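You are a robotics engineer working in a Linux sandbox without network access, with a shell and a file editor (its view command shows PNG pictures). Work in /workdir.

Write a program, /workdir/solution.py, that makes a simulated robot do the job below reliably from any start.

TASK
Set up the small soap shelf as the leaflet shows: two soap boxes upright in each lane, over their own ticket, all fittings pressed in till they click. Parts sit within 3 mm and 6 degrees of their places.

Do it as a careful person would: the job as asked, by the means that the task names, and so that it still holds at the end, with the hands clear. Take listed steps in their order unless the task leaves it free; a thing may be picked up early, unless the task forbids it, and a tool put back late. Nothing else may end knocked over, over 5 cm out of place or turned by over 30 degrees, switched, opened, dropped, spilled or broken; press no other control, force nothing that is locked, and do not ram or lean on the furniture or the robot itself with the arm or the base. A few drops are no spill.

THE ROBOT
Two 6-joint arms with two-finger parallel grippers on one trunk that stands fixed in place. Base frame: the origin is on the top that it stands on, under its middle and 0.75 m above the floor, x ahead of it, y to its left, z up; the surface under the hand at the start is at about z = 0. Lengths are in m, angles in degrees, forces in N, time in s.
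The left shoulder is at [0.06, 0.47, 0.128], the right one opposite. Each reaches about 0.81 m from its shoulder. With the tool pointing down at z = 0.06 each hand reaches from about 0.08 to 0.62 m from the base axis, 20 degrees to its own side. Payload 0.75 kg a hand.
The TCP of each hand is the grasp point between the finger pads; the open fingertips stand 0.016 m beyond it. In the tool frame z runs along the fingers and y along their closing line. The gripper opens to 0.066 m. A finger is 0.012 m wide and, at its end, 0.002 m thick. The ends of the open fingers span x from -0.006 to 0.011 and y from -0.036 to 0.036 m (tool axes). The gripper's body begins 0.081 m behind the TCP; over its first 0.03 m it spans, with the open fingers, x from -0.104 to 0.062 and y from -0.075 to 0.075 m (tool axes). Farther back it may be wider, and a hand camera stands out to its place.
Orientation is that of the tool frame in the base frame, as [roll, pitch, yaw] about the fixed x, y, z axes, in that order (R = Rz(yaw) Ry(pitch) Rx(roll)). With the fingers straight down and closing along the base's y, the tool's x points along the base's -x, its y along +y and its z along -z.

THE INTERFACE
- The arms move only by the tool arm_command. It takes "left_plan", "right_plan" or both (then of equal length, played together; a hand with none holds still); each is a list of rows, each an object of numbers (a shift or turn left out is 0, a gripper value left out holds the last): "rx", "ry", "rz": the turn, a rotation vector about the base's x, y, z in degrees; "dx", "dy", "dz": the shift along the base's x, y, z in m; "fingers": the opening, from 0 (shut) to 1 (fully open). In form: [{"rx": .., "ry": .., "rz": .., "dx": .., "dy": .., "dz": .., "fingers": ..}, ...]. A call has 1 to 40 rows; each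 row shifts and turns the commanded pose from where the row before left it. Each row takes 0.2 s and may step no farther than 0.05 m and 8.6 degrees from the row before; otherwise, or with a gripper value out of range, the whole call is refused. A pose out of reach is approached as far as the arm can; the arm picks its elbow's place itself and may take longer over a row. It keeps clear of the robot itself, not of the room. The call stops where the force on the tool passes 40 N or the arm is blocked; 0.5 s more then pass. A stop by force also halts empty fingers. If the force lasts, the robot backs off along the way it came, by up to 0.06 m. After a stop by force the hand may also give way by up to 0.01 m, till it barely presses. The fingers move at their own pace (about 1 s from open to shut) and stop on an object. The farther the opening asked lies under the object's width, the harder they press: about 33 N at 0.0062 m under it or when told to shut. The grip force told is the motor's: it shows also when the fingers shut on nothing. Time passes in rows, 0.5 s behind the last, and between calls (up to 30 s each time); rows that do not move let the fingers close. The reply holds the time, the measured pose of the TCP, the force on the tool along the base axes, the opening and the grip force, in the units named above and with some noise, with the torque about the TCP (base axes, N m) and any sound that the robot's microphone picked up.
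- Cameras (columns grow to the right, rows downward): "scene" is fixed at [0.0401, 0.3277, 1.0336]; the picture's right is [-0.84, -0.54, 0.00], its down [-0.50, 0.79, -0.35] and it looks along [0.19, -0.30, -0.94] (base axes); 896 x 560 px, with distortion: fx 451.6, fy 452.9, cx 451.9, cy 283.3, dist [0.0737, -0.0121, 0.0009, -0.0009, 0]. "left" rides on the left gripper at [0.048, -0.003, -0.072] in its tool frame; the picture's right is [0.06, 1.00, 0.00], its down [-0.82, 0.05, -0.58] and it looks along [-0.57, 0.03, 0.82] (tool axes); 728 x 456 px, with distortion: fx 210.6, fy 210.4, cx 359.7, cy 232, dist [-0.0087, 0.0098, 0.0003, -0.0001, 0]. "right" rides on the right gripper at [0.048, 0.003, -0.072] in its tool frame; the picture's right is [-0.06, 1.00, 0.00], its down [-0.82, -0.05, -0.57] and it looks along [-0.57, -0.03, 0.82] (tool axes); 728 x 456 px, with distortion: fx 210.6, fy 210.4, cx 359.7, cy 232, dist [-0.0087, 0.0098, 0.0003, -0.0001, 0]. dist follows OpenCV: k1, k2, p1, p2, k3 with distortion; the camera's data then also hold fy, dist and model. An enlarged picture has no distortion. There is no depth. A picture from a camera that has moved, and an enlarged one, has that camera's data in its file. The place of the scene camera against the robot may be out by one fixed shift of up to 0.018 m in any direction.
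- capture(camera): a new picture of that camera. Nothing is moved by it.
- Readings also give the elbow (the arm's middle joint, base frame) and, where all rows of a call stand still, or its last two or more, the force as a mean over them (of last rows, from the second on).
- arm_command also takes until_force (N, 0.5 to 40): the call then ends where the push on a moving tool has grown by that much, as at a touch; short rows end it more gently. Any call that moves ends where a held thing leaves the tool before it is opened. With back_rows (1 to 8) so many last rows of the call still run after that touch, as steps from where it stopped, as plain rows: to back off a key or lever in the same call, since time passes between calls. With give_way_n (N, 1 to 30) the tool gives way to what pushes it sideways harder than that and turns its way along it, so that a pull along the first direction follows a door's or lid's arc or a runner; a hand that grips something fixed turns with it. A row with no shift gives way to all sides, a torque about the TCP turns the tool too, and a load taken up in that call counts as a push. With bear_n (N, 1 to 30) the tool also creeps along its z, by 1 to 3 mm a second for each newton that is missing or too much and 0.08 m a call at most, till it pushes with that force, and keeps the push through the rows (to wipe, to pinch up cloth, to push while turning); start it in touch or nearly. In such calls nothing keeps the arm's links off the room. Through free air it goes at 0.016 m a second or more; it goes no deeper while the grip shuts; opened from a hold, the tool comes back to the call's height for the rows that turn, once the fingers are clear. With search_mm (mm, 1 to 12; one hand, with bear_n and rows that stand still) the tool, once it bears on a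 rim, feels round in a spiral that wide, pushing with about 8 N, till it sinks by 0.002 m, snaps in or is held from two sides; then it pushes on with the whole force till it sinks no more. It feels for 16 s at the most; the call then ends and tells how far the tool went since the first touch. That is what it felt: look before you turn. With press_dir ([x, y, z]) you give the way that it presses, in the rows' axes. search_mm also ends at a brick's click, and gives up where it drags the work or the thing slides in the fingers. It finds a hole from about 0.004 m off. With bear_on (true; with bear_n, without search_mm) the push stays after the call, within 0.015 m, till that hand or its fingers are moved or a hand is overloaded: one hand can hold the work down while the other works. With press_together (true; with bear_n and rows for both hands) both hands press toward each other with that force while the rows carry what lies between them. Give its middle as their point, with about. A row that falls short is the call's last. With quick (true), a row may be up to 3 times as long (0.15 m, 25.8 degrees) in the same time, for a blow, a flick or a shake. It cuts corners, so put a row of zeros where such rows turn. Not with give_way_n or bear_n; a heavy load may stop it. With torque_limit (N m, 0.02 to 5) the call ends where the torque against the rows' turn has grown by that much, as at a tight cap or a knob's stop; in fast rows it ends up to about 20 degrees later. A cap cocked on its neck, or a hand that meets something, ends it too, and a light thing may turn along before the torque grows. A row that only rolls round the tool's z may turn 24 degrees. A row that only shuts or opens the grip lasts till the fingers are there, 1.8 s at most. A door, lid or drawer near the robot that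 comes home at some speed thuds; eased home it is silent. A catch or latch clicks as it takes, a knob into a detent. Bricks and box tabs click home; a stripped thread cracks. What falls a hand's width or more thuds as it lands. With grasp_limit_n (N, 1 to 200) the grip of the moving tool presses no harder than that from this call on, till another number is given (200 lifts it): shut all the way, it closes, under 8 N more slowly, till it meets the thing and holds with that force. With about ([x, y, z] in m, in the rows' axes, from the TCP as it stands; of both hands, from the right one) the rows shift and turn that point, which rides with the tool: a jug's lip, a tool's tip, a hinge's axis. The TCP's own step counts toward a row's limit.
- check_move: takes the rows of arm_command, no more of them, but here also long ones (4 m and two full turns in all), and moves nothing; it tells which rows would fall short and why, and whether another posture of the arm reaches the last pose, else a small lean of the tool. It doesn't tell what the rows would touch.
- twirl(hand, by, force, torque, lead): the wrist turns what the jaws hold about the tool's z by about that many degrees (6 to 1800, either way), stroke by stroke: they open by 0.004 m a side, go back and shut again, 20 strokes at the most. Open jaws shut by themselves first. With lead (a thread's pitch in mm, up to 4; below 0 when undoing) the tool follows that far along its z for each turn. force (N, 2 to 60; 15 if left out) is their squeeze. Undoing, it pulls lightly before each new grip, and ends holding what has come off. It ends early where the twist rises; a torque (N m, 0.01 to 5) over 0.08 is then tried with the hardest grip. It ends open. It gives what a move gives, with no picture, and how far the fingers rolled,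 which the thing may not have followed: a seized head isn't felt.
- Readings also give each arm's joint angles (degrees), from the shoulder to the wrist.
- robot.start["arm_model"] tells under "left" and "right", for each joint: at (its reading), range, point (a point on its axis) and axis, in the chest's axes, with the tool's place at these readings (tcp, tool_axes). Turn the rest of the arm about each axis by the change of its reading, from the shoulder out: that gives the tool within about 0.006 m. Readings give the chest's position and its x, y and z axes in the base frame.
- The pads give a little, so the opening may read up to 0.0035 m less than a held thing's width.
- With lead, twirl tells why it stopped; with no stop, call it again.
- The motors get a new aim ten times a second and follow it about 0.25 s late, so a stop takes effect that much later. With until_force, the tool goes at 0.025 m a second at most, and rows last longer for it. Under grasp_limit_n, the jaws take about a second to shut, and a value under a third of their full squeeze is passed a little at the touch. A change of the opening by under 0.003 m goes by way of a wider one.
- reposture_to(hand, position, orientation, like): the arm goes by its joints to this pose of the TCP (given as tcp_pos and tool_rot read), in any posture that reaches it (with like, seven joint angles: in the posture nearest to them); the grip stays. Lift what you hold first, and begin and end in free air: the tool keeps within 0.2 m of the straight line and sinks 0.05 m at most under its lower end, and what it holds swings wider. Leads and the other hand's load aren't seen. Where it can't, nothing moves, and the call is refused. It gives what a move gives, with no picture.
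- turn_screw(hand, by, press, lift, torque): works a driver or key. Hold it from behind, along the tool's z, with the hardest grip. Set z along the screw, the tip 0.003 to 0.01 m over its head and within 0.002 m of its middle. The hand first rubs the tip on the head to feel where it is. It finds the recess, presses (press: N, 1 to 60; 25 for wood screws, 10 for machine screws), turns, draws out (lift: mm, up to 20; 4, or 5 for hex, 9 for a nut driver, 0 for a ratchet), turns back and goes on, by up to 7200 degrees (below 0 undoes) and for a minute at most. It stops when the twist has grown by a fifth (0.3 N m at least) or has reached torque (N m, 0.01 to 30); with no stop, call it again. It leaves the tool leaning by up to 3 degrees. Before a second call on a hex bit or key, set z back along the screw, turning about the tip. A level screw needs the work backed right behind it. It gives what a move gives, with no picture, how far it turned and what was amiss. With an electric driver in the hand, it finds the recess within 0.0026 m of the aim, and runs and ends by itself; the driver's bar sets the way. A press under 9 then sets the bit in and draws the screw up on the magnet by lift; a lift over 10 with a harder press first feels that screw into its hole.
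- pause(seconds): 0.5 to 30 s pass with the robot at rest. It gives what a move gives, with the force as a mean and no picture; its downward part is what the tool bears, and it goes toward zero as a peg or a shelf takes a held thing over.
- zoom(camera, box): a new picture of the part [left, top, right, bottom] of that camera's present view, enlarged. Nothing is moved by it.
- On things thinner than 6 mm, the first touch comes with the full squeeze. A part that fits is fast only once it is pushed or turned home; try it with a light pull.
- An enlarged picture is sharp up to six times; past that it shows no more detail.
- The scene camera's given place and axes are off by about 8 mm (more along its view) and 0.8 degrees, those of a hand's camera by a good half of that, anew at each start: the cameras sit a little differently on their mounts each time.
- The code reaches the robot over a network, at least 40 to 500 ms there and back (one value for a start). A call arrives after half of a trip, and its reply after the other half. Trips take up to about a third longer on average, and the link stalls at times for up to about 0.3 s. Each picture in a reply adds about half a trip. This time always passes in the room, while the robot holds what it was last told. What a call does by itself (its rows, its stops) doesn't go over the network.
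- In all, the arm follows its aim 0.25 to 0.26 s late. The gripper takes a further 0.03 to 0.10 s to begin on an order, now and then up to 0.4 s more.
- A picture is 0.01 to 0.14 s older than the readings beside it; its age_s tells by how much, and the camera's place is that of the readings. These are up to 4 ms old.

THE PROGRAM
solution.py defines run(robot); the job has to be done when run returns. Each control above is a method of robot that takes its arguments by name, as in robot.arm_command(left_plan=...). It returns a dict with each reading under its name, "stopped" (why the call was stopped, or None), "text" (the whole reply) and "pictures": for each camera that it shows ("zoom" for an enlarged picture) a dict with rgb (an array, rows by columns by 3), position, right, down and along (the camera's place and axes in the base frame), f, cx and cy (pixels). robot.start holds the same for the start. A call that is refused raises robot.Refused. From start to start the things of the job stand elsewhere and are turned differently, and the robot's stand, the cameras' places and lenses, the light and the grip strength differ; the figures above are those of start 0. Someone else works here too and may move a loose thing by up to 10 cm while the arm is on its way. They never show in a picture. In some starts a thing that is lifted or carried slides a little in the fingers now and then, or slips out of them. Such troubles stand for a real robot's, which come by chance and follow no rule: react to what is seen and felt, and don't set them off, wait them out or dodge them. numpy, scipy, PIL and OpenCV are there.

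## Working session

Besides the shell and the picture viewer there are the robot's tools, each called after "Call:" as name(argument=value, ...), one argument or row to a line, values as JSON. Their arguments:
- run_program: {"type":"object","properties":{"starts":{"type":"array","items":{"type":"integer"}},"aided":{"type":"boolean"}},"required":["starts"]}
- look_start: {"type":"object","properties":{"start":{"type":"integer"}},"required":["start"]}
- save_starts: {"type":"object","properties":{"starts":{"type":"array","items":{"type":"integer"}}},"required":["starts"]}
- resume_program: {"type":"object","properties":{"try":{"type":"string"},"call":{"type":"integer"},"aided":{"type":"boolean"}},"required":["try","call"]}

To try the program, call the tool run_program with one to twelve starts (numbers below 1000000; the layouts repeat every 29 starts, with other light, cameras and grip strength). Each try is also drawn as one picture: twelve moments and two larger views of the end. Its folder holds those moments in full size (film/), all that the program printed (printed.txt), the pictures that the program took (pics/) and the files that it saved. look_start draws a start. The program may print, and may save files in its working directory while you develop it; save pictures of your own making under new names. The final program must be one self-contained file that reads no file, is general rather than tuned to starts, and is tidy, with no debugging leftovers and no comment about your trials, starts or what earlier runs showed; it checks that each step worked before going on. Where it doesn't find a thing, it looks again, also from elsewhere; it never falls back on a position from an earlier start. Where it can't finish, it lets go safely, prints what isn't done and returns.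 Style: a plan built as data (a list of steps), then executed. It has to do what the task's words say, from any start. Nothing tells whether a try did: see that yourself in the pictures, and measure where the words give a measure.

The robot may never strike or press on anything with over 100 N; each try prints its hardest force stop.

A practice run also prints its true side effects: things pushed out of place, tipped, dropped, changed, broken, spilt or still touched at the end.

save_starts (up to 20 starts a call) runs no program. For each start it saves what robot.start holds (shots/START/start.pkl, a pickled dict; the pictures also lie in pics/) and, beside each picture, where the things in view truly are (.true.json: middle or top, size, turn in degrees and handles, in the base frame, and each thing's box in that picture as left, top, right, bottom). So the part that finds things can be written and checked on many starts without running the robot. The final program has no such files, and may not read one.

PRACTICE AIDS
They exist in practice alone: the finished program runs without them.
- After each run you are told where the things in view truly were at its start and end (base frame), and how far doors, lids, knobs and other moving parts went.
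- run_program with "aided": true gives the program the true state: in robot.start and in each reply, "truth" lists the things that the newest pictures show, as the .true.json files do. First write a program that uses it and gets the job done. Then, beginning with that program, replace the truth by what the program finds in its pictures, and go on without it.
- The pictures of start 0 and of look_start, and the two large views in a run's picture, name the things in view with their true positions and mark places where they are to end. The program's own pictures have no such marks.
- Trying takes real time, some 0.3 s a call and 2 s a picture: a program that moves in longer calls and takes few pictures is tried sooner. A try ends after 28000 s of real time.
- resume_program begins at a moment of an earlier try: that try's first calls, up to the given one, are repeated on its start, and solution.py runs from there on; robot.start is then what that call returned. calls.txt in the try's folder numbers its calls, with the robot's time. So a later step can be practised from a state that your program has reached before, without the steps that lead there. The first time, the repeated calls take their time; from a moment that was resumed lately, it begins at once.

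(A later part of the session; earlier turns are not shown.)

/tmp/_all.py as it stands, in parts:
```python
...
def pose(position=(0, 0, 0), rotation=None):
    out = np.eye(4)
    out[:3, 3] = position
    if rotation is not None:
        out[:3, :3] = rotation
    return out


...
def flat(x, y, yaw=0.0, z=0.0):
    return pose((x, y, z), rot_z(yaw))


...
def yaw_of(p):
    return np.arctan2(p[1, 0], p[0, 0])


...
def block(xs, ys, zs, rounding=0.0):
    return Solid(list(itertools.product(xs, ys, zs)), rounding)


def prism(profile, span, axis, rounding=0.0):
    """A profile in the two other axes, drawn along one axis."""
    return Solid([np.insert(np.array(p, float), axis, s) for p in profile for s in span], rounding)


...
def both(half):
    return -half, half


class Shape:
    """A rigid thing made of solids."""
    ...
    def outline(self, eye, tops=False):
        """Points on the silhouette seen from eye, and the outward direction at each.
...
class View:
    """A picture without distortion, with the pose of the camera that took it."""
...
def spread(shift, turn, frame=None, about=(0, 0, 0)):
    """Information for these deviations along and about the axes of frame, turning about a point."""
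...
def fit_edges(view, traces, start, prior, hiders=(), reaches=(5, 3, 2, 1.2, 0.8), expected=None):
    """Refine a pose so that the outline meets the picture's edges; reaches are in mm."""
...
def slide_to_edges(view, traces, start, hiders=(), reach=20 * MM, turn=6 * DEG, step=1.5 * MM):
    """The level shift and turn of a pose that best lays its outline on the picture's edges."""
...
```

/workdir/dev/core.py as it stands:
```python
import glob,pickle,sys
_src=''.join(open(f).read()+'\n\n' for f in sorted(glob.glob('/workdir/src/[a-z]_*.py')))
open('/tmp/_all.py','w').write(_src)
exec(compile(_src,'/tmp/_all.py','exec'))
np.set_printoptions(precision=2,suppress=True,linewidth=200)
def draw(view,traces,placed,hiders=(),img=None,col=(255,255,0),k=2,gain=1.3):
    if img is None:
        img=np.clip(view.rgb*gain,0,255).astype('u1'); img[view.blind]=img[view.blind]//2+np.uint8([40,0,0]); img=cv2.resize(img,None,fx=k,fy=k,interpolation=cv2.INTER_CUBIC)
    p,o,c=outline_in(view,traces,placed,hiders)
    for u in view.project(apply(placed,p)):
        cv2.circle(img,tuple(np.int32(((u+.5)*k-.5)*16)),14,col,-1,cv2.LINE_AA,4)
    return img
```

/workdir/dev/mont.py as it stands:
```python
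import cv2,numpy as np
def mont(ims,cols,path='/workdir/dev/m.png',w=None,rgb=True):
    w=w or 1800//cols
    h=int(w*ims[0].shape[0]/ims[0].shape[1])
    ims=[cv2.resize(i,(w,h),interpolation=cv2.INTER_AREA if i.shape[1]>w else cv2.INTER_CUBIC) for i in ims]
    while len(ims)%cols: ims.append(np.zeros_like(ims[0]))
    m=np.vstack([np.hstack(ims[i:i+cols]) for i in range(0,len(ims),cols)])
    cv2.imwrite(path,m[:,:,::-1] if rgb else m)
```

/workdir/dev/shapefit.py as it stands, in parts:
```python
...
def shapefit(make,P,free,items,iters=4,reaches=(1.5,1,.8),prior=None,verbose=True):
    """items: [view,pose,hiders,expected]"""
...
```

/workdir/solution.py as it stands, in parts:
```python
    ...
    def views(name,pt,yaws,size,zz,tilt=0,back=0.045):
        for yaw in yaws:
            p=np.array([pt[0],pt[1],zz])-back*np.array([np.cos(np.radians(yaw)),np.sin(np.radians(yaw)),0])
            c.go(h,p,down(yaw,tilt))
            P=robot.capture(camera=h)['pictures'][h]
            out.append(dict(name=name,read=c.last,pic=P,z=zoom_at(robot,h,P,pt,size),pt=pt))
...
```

View /workdir/dev/m.png

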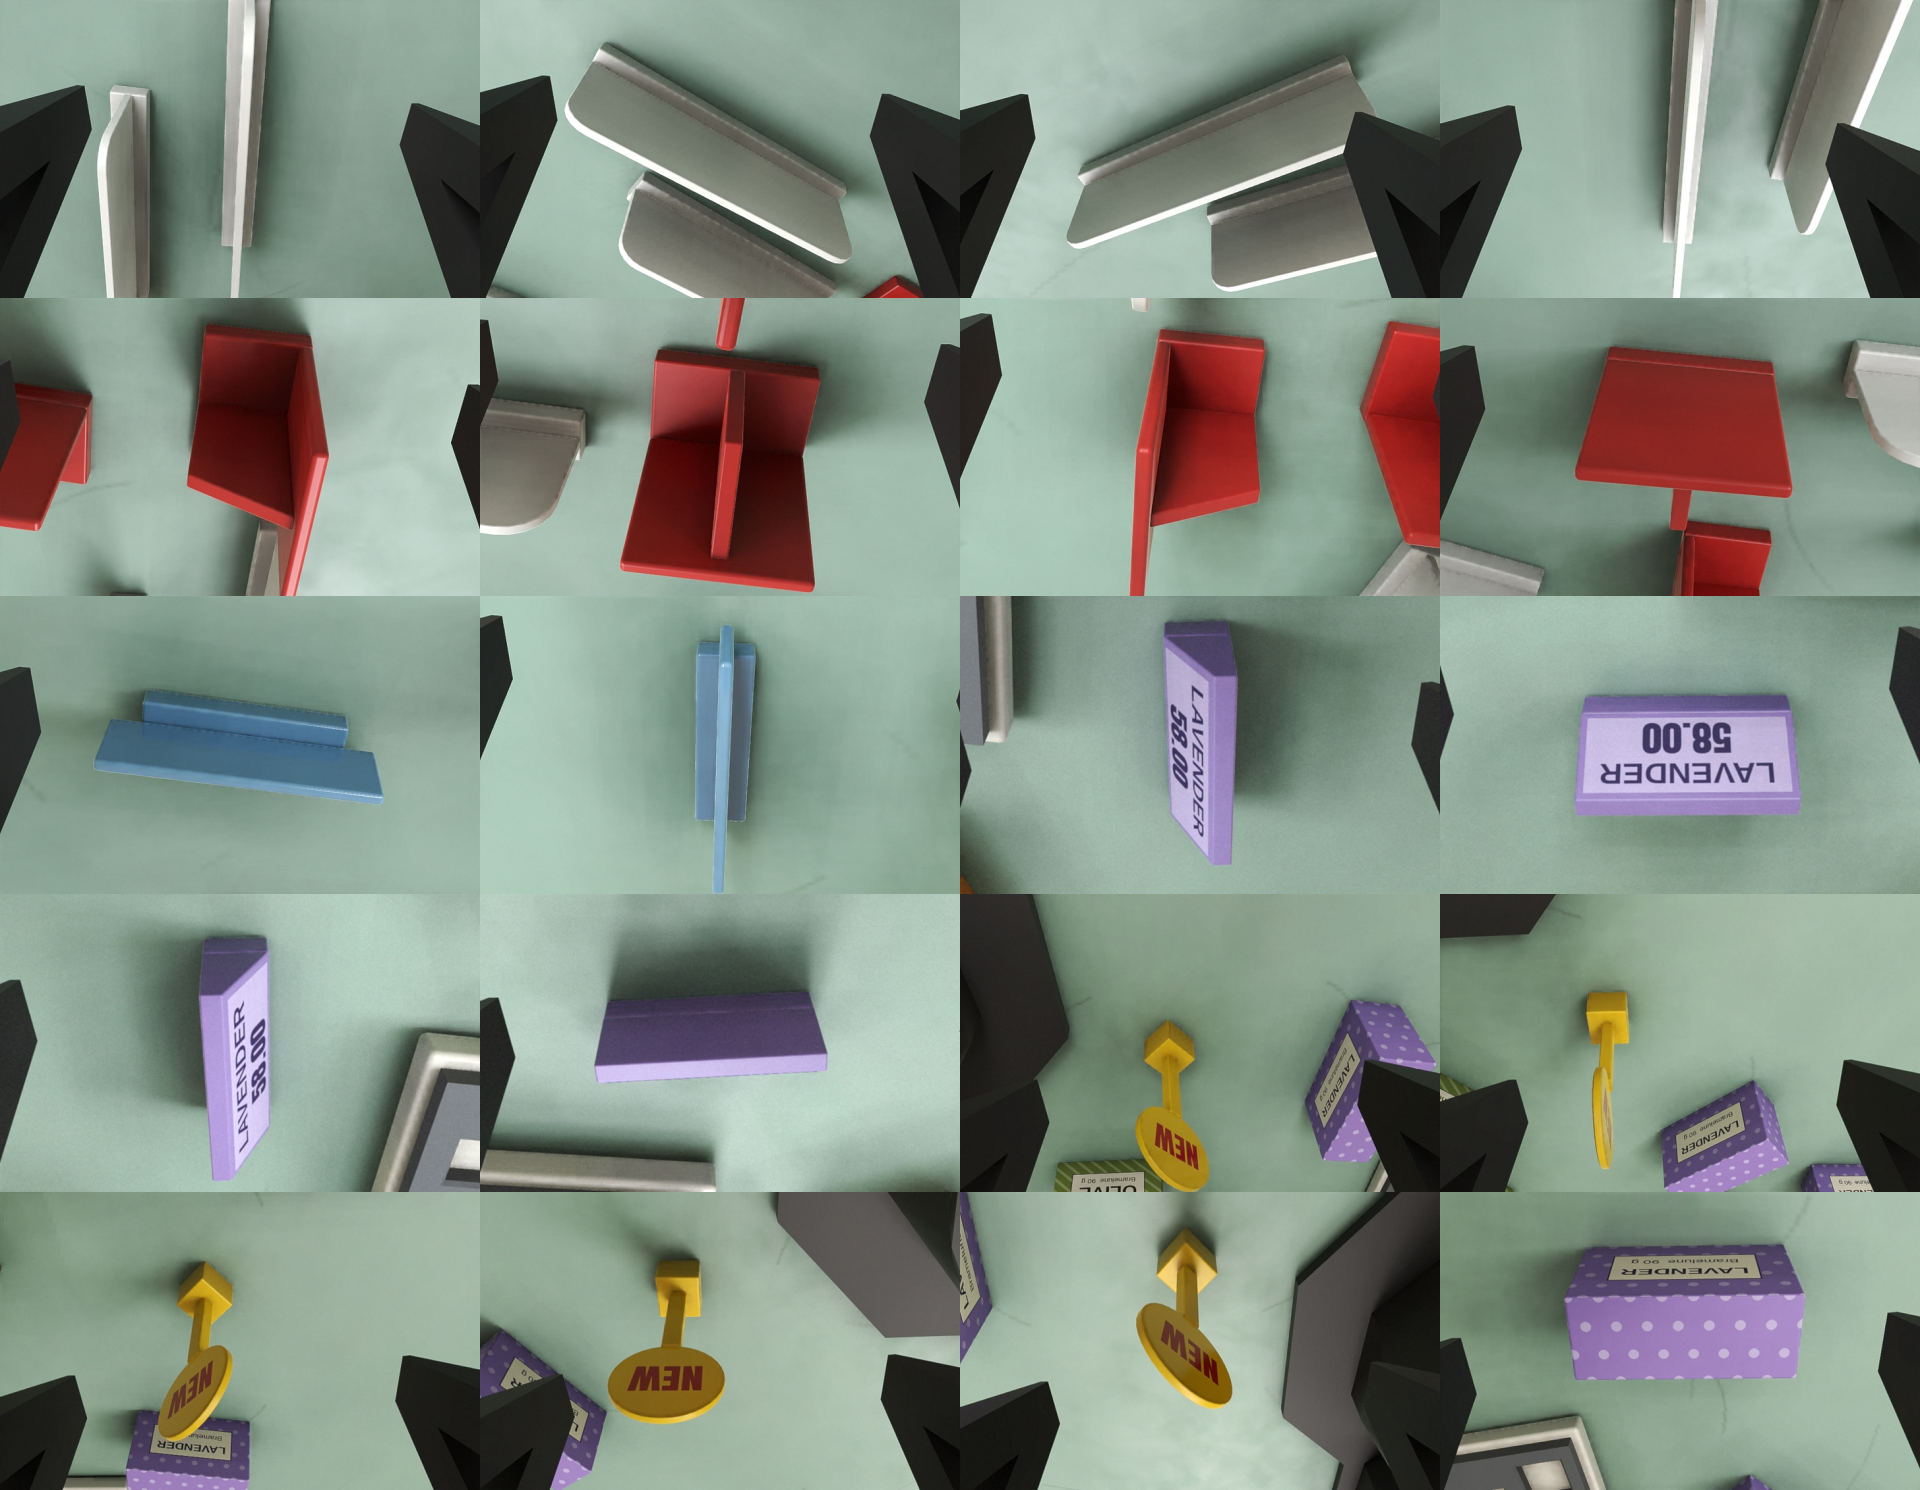

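```bash
cd /workdir/dev; cat > partfit.py <<'E'
from shapefit import *
from mont import mont
V=pickle.load(open('../runs/006_start7/views.pkl','rb'))
W=pickle.load(open('../runs/008_start15/views.pkl','rb'))
def tr(shape,col):
    return lambda eye:[(*shape.outline(eye),col)]
def divider(P): return Shape([block(both(P['w']/2),both(P['l']/2),(0,P['f']),P['r']),
   prism([(-P['pl']/2,P['f']-1),(P['pl']/2,P['f']-1)]+arc((P['pl']/2-P['r2'],P['h']-P['r2']),P['r2'],0,90,5)+arc((-P['pl']/2+P['r1'],P['h']-P['r1']),P['r1'],90,180,7),both(P['t']/2),0,P['r'])])
def fence(P): return Shape([block(both(P['w']/2),both(P['l']/2),(0,P['f']),P['r']),block(both(P['pl']/2),both(P['t']/2),(P['f2'],P['h']),P['r'])])
def stop(P): return Shape([block(both(22),both(14),(0,P['f']),P['r']),block(both(P['pl']/2),(-14,-14+P['t']),(0,P['h']),P['r']),
   prism([(-12,4),(P['b'],4),(P['b'],P['h2']),(-12,P['h1'])],both(P['rt']/2),0,P['r'])])
def ticket(P): return Shape([prism([(-8,0),(8,0),(8,P['h']),(8-P['t'],P['h']),(-8,P['f'])],both(P['w']/2),0,P['r'])])
def flag(P): return Shape([block(both(10),both(10),(0,P['f']),P['r']),block(both(P['sw']/2),both(P['sl']/2),(P['f']-1,P['c']-P['R']+P['so']),P['r']),
   prism(arc((0,P['c']),P['R'],0,345,24),both(P['t']/2),1,P['r']*0)])
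def box(P): return Shape([block(both(P['w']/2),both(P['l']/2),(0,P['h']),P['r'])])
def mask(v):
    g=v.rgb.sum(2); d=cv2.morphologyEx(((g<np.median(g)*0.38)&(v.rgb[...,0]<v.rgb[...,1]*1.3)&(v.rgb[...,2]<v.rgb[...,1]*1.25)).astype('u1'),cv2.MORPH_OPEN,np.ones((15,15)))
    v.blind|=cv2.dilate(d,np.ones((15,15)))>0
    return v
jobs={
 'divider':(divider,dict(w=14,l=116,f=8,r=.6,pl=116,r1=16,r2=6,h=46,t=3),['f','pl','r1','r2','t','h'],[V[i]['z']['pictures']['zoom'] for i in range(0,4)],(0.306,0.357,-90),'white'),
 'stop':(stop,dict(f=8,r=.6,pl=44,t=3,h=56,b=14,h1=46,h2=36,rt=4),['f','pl','t','h','h2','rt','r'],[V[i]['z']['pictures']['zoom'] for i in range(4,11)],(0.446,0.318,-4),'red'),
 'fence':(fence,dict(w=52,l=14,f=8,r=.6,pl=68,t=3,f2=8,h=27),['w','f','t','f2','h','r'],[V[i]['z']['pictures']['zoom'] for i in range(11,16)],(0.447,0.212,-6),'blue'),
 'ticket':(ticket,dict(w=54,h=31,t=5,f=8,r=.6),['h','t','f','r'],[V[i]['z']['pictures']['zoom'] for i in range(16,23)],(0.327,-0.143,-75),'lavender'),
 'flag':(flag,dict(f=20,r=.6,sw=8,sl=6,c=95,R=22,t=3,so=3),['f','sw','sl','c','R','t'],[W[i]['z'] for i in range(9,15)],(0.087,-0.319,0),'yellow'),
 'box':(box,dict(w=76,l=30,h=52,r=0),['l','h'],[W[i]['z'] for i in range(15,18)],(0.134,-0.206,-10),'lavender'),
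}
ims=[]
for name in sys.argv[1:]:
    mk,P,free,pics,(x,y,yaw),col=jobs[name]
    items=[]
    for p in pics:
        v=mask(View(p)); best=None
        for dy in ((0,180) if name!='flag' else range(0,180,20)):
            t=tr(mk(P),col)
            T=slide_to_edges(v,t,flat(x,y,(yaw+dy)*DEG),reach=30*MM,turn=8*DEG,step=2*MM)
            f=fit_edges(v,t,T,spread(0.015,4*DEG),reaches=(6,5,4,3,2,1.2,.8,.8))
            if best is None or f.support>best[0].support: best=(f,dy)
        print(name,best[1],round(best[0].support,2),best[0].pose[:3,3]*1000,yaw_of(best[0].pose)/DEG)
        items.append([v,best[0].pose,()])
    P=shapefit(lambda P:tr(mk(P),col),P,free,items,iters=8,reaches=(2,1.5,1,.8))
    ims+=[draw(v,tr(mk(P),col),T,k=1) for v,T,_ in items]
mont(ims,4,w=480)
E
time python partfit.py divider stop fence
```

```text
divider 0 1.0 [305.45 357.72   4.09] -89.57178376413208
divider 0 0.82 [307.96 356.82   2.86] -89.33619548932765
divider 180 0.83 [308.24 355.08   1.86] 90.15411984210903
divider 180 0.88 [306.68 355.29   2.51] 90.47899714573022
[0.08 0.91] {'f': '6.78(0.37)', 'pl': '116.32(0.16)', 'r1': '10.07(0.31)', 'r2': '9.63(0.61)', 't': '2.73(0.09)', 'h': '45.13(0.55)'} last step 0.21
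stop 0 0.74 [448.26 315.51   5.17] -1.847860752993606
stop 0 0.79 [443.94 311.48  -2.34] -5.123794324759917
stop 0 1.0 [447.84 316.58   2.46] -2.844217459223626
stop 0 0.8 [450.29 315.16   2.16] -1.883672333033075
stop 0 0.83 [443.86 317.59   9.26] -3.240709998463719
stop 0 0.92 [446.42 319.02   2.29] -2.704364258891176
stop 0 0.98 [445.37 318.26   2.35] -2.6346751610783943
[0.14 0.84] {'f': '5.23(0.14)', 'pl': '43.94(0.08)', 't': '2.20(0.06)', 'h': '52.62(0.15)', 'h2': '34.57(0.15)', 'rt': '4.02(0.07)', 'r': '-4.46(0.16)'} last step 0.5
fence 0 0.99 [446.76 212.5    2.6 ] -5.0242025144047355
fence 0 0.86 [452.92 216.18  -1.58] -7.01019744817672
fence 0 0.98 [448.79 212.35   2.83] -5.032278289441321
fence 0 1.0 [449.36 210.59   2.63] -5.105733382751842
fence 0 0.77 [443.08 205.08  -5.47] -5.661390908606731
[0.1  0.92] {'w': '51.81(0.08)', 'f': '8.17(0.26)', 't': '2.79(0.05)', 'f2': '7.01(0.10)', 'h': '26.42(0.27)', 'r': '0.35(0.19)'} last step 0.07
real	0m8.855s
user	0m8.768s
sys	0m0.452s
```

View /workdir/dev/m.png

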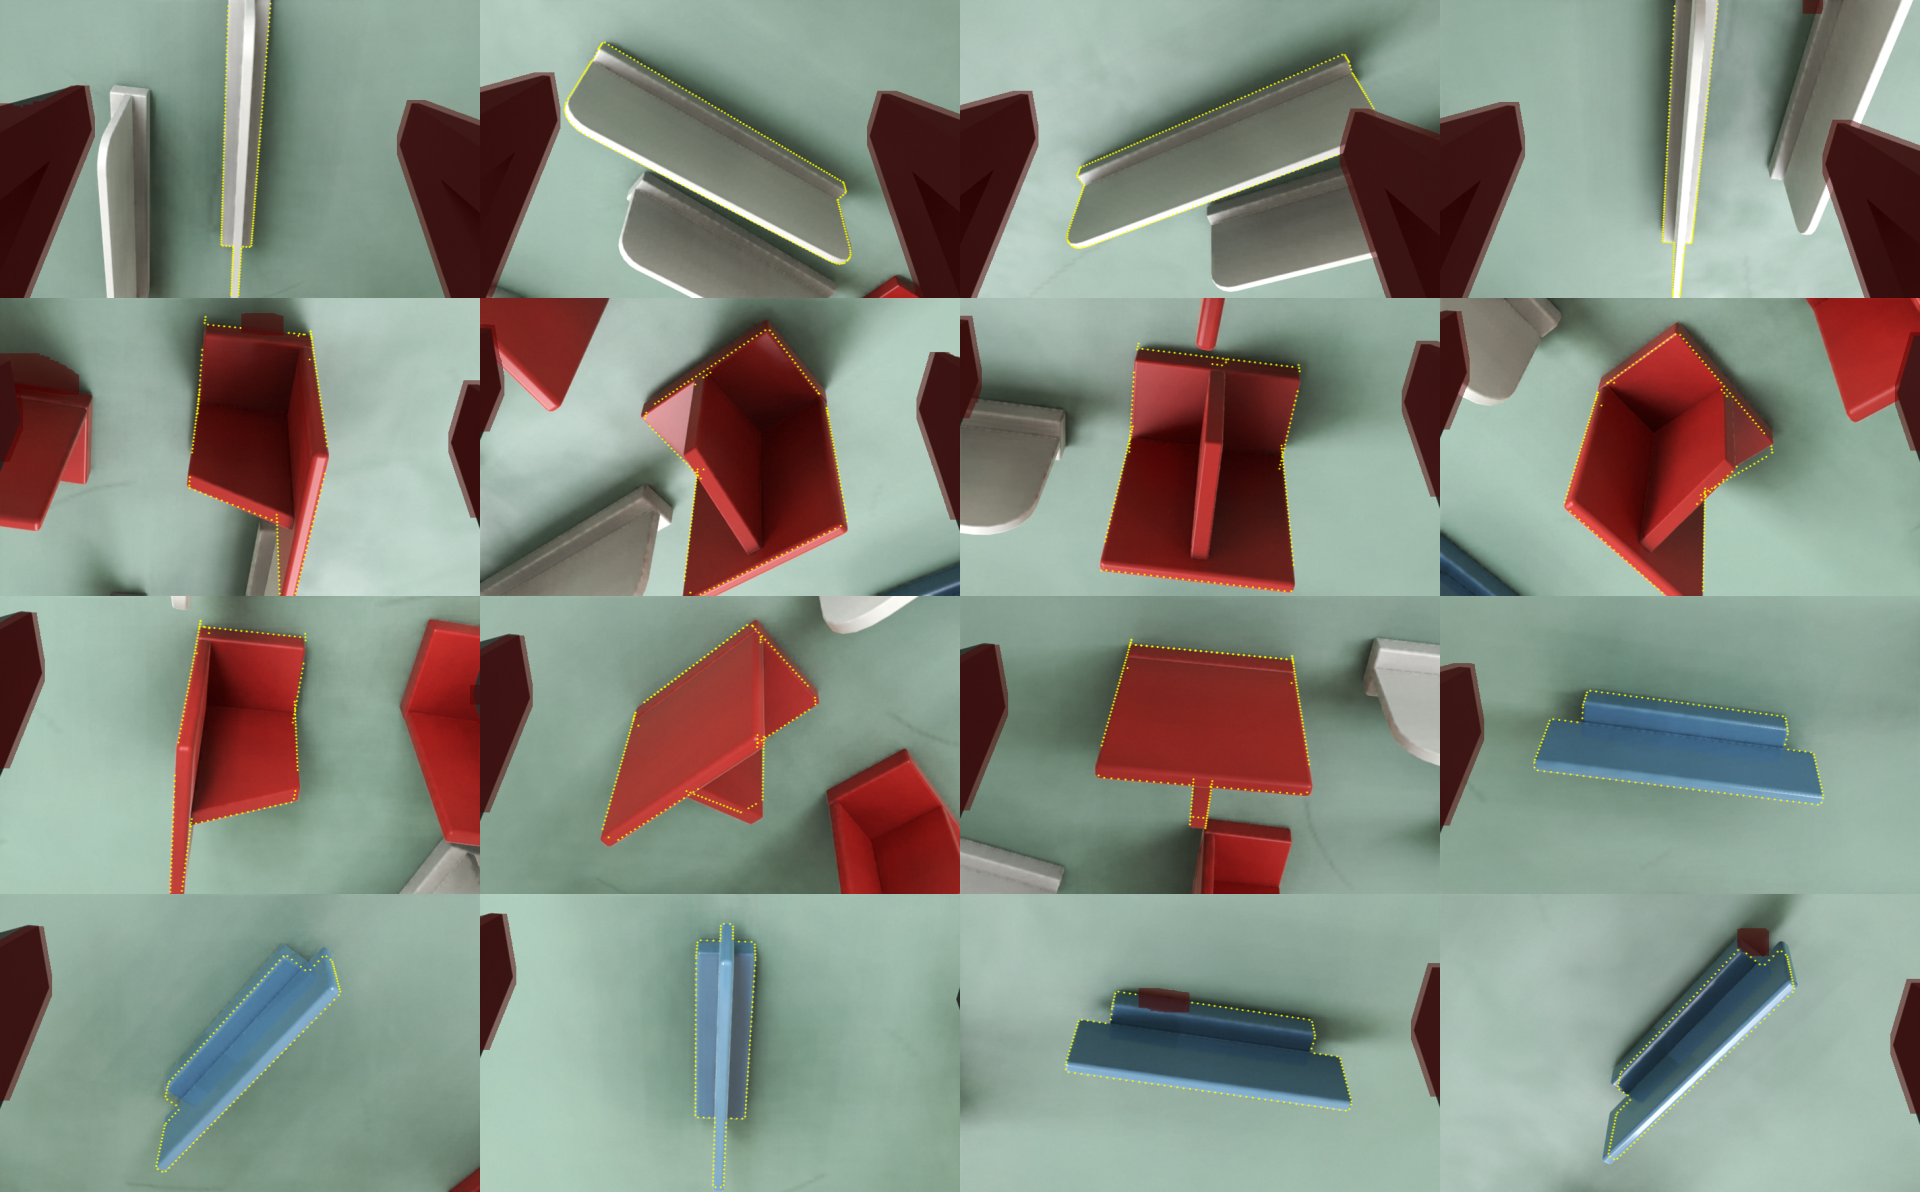

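```bash
cd /workdir/dev; cat > t1.py <<'E'
import sys; sys.argv=sys.argv[:1]
src=open('partfit.py').read().split('ims=[]')[0]; exec(src)
ims=[]
for name,i in (('fence',1),('fence',4),('stop',1),('stop',3)):
    mk,P,free,pics,(x,y,yaw),col=jobs[name]
    v=mask(View(pics[i])); t=tr(mk(P),col)
    T=slide_to_edges(v,t,flat(x,y,(yaw)*DEG),reach=30*MM,turn=8*DEG,step=2*MM)
    ims.append(draw(v,t,T,k=1)); ims.append(np.dstack([v.map(col)*255]*3).astype('u1'))
    f=fit_edges(v,t,T,spread(0.015,4*DEG),reaches=(6,5,4,3,2,1.2,.8,.8)); ims.append(draw(v,t,f.pose,k=1))
mont(ims,3,w=600)
E
python t1.py
```

```text
(no output)
```

View /workdir/dev/m.png

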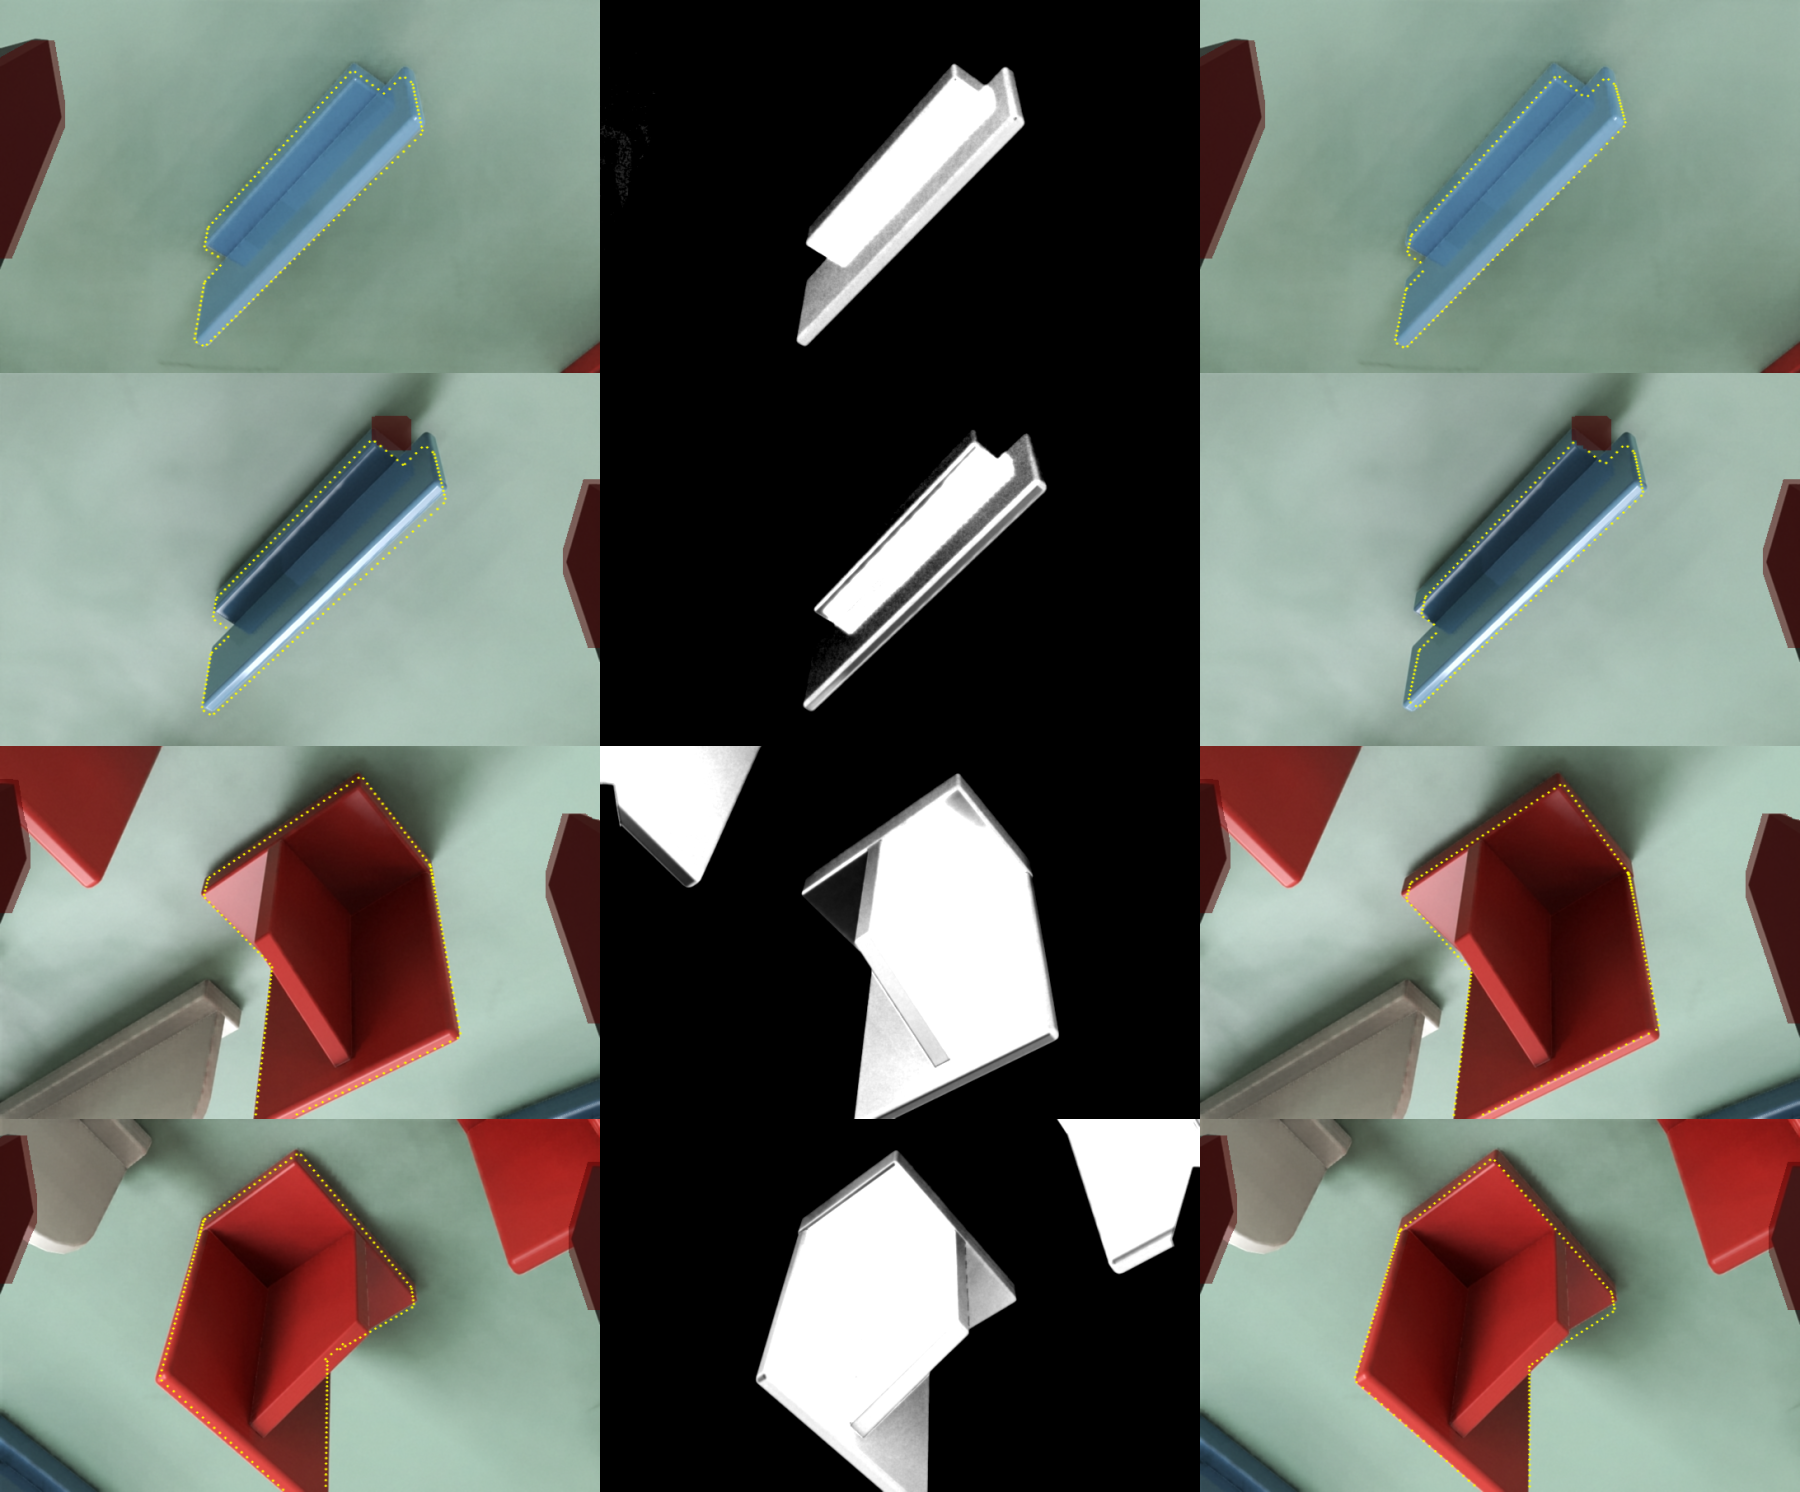

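```bash
cd /workdir/dev; cat > t1.py <<'E'
from core import *
from mont import mont
def chroma(rgb):
    l=np.log(rgb+4.0); return l[...,0]-l[...,1],l[...,2]-l[...,1]
def table(rgb):
    a,b=chroma(rgb); m=(rgb[...,1]>50)&(a<-0.08)&(a>-0.6)&(b<0.03)&(b>-0.4)&(np.abs(a-b+0.08)<0.25)
    return np.median(a[m]),np.median(b[m]),np.median(rgb[...,1][m]),m.mean()
H=np.zeros((450,450,4))
for s in range(20):
    st=pickle.load(open(f'../shots/{s}/start.pkl','rb')); o=[]
    for c in('left','right','scene'):
        v=View(st['pictures'][c]); a0,b0,g,fr=table(v.rgb); o+=[a0,b0,g]
        if c=='scene': continue
        a,b=chroma(v.rgb); a=a-a0-0.25; b=b-b0-0.15; m=v.rgb.max(2)>45
        i=np.clip(((1.2-b[m])*150).astype(int),0,449); j=np.clip(((a[m]+1)*150).astype(int),0,449)
        np.add.at(H,(i,j),np.c_[v.rgb[m],np.ones(m.sum())])
    print(s,np.array(o))
col=H[...,:3]/np.maximum(H[...,:3].max(2,keepdims=True),1)*np.clip(np.log1p(H[...,3:])/6,0,1)*255
col=cv2.resize(col.astype('u1'),None,fx=2.5,fy=2.5,interpolation=0)
for t in np.arange(-1.5,2,.25):
    cv2.line(col,(int((t+1)*375),0),(int((t+1)*375),1125),(60,60,60) if t else (120,120,120)); cv2.line(col,(0,int((1.2-t)*375)),(1125,int((1.2-t)*375)),(60,60,60) if t else (120,120,120))
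cv2.imwrite('m.png',col[...,::-1])
E
python t1.py
```

```text
0 [ -0.14  -0.06 146.34  -0.12  -0.04 130.14  -0.12  -0.08 122.42]
1 [ -0.11  -0.09 138.58  -0.11  -0.1  141.69  -0.13  -0.1  131.87]
2 [ -0.15  -0.07 130.    -0.12  -0.1  121.56  -0.17  -0.09 124.16]
3 [ -0.17  -0.07 126.89  -0.15  -0.06 126.31  -0.18  -0.1  122.25]
4 [ -0.16  -0.07 138.21  -0.15  -0.08 168.35  -0.21  -0.05 138.27]
5 [ -0.12  -0.11 165.31  -0.09  -0.11 172.62  -0.13  -0.09 134.56]
6 [ -0.12  -0.12 135.58  -0.15  -0.09 185.62  -0.14  -0.13 127.43]
7 [ -0.15  -0.08 138.13  -0.15  -0.09 136.    -0.15  -0.13 120.14]
8 [ -0.12  -0.11 127.4   -0.12  -0.12 124.7   -0.17  -0.13 115.36]
9 [ -0.13  -0.1  138.33  -0.15  -0.09 163.42  -0.16  -0.11 126.77]
10 [ -0.13  -0.16 124.44  -0.13  -0.16 131.11  -0.24   0.01 128.82]
11 [ -0.14  -0.07 131.12  -0.14  -0.03 156.36  -0.09  -0.13 135.97]
12 [ -0.15  -0.07 141.94  -0.17  -0.06 147.58  -0.19  -0.06 122.67]
13 [ -0.16  -0.07 131.26  -0.1   -0.11 121.3   -0.23  -0.05 152.05]
14 [ -0.15  -0.16 129.37  -0.11  -0.16 125.03  -0.14  -0.16 113.87]
15 [ -0.14  -0.15 125.83  -0.15  -0.16 112.97  -0.14  -0.13 121.5 ]
16 [ -0.09  -0.14 147.35  -0.09  -0.18 112.65  -0.1   -0.17 111.14]
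17 [ -0.12  -0.09 139.47  -0.09  -0.12 130.47  -0.17  -0.09 128.94]
18 [ -0.17  -0.1  137.59  -0.18  -0.08 154.01  -0.15  -0.13 120.07]
19 [ -0.12  -0.06 162.97  -0.13  -0.03 178.76  -0.14  -0.07 132.95]
```

View /workdir/dev/m.png

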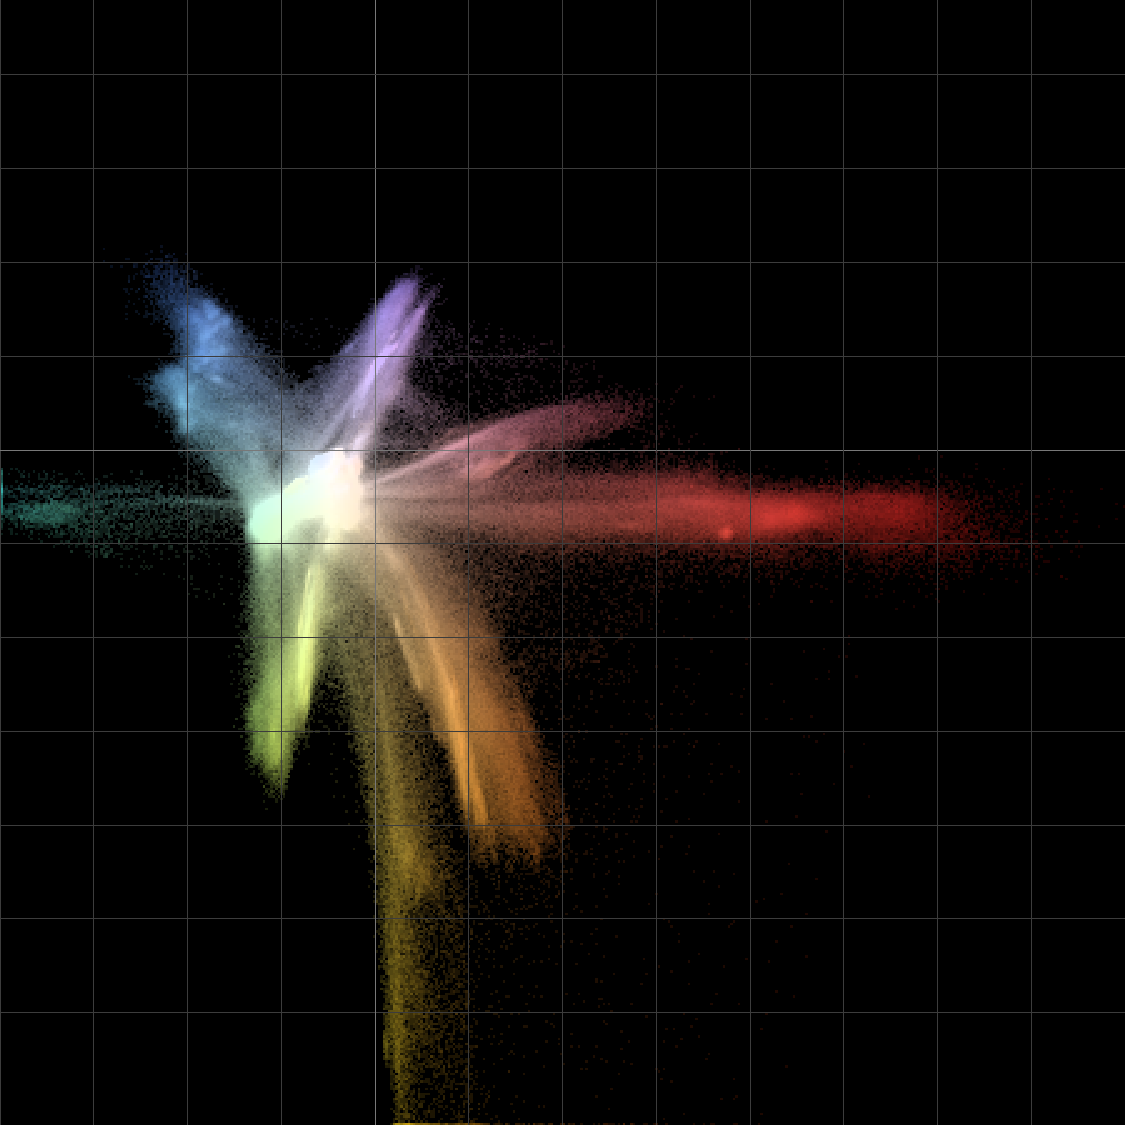

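```bash
cd /workdir/dev; cat > t1.py <<'E'
from core import *
from mont import mont
W=pickle.load(open('../runs/008_start15/views.pkl','rb'))
ims=[np.clip((W[i]['z']['rgb']/255.)**0.6*255,0,255).astype('u1') for i in (0,1,2,3,4,6,7,8)]
mont(ims,2,w=900)
E
python t1.py
```

```text
(no output)
```

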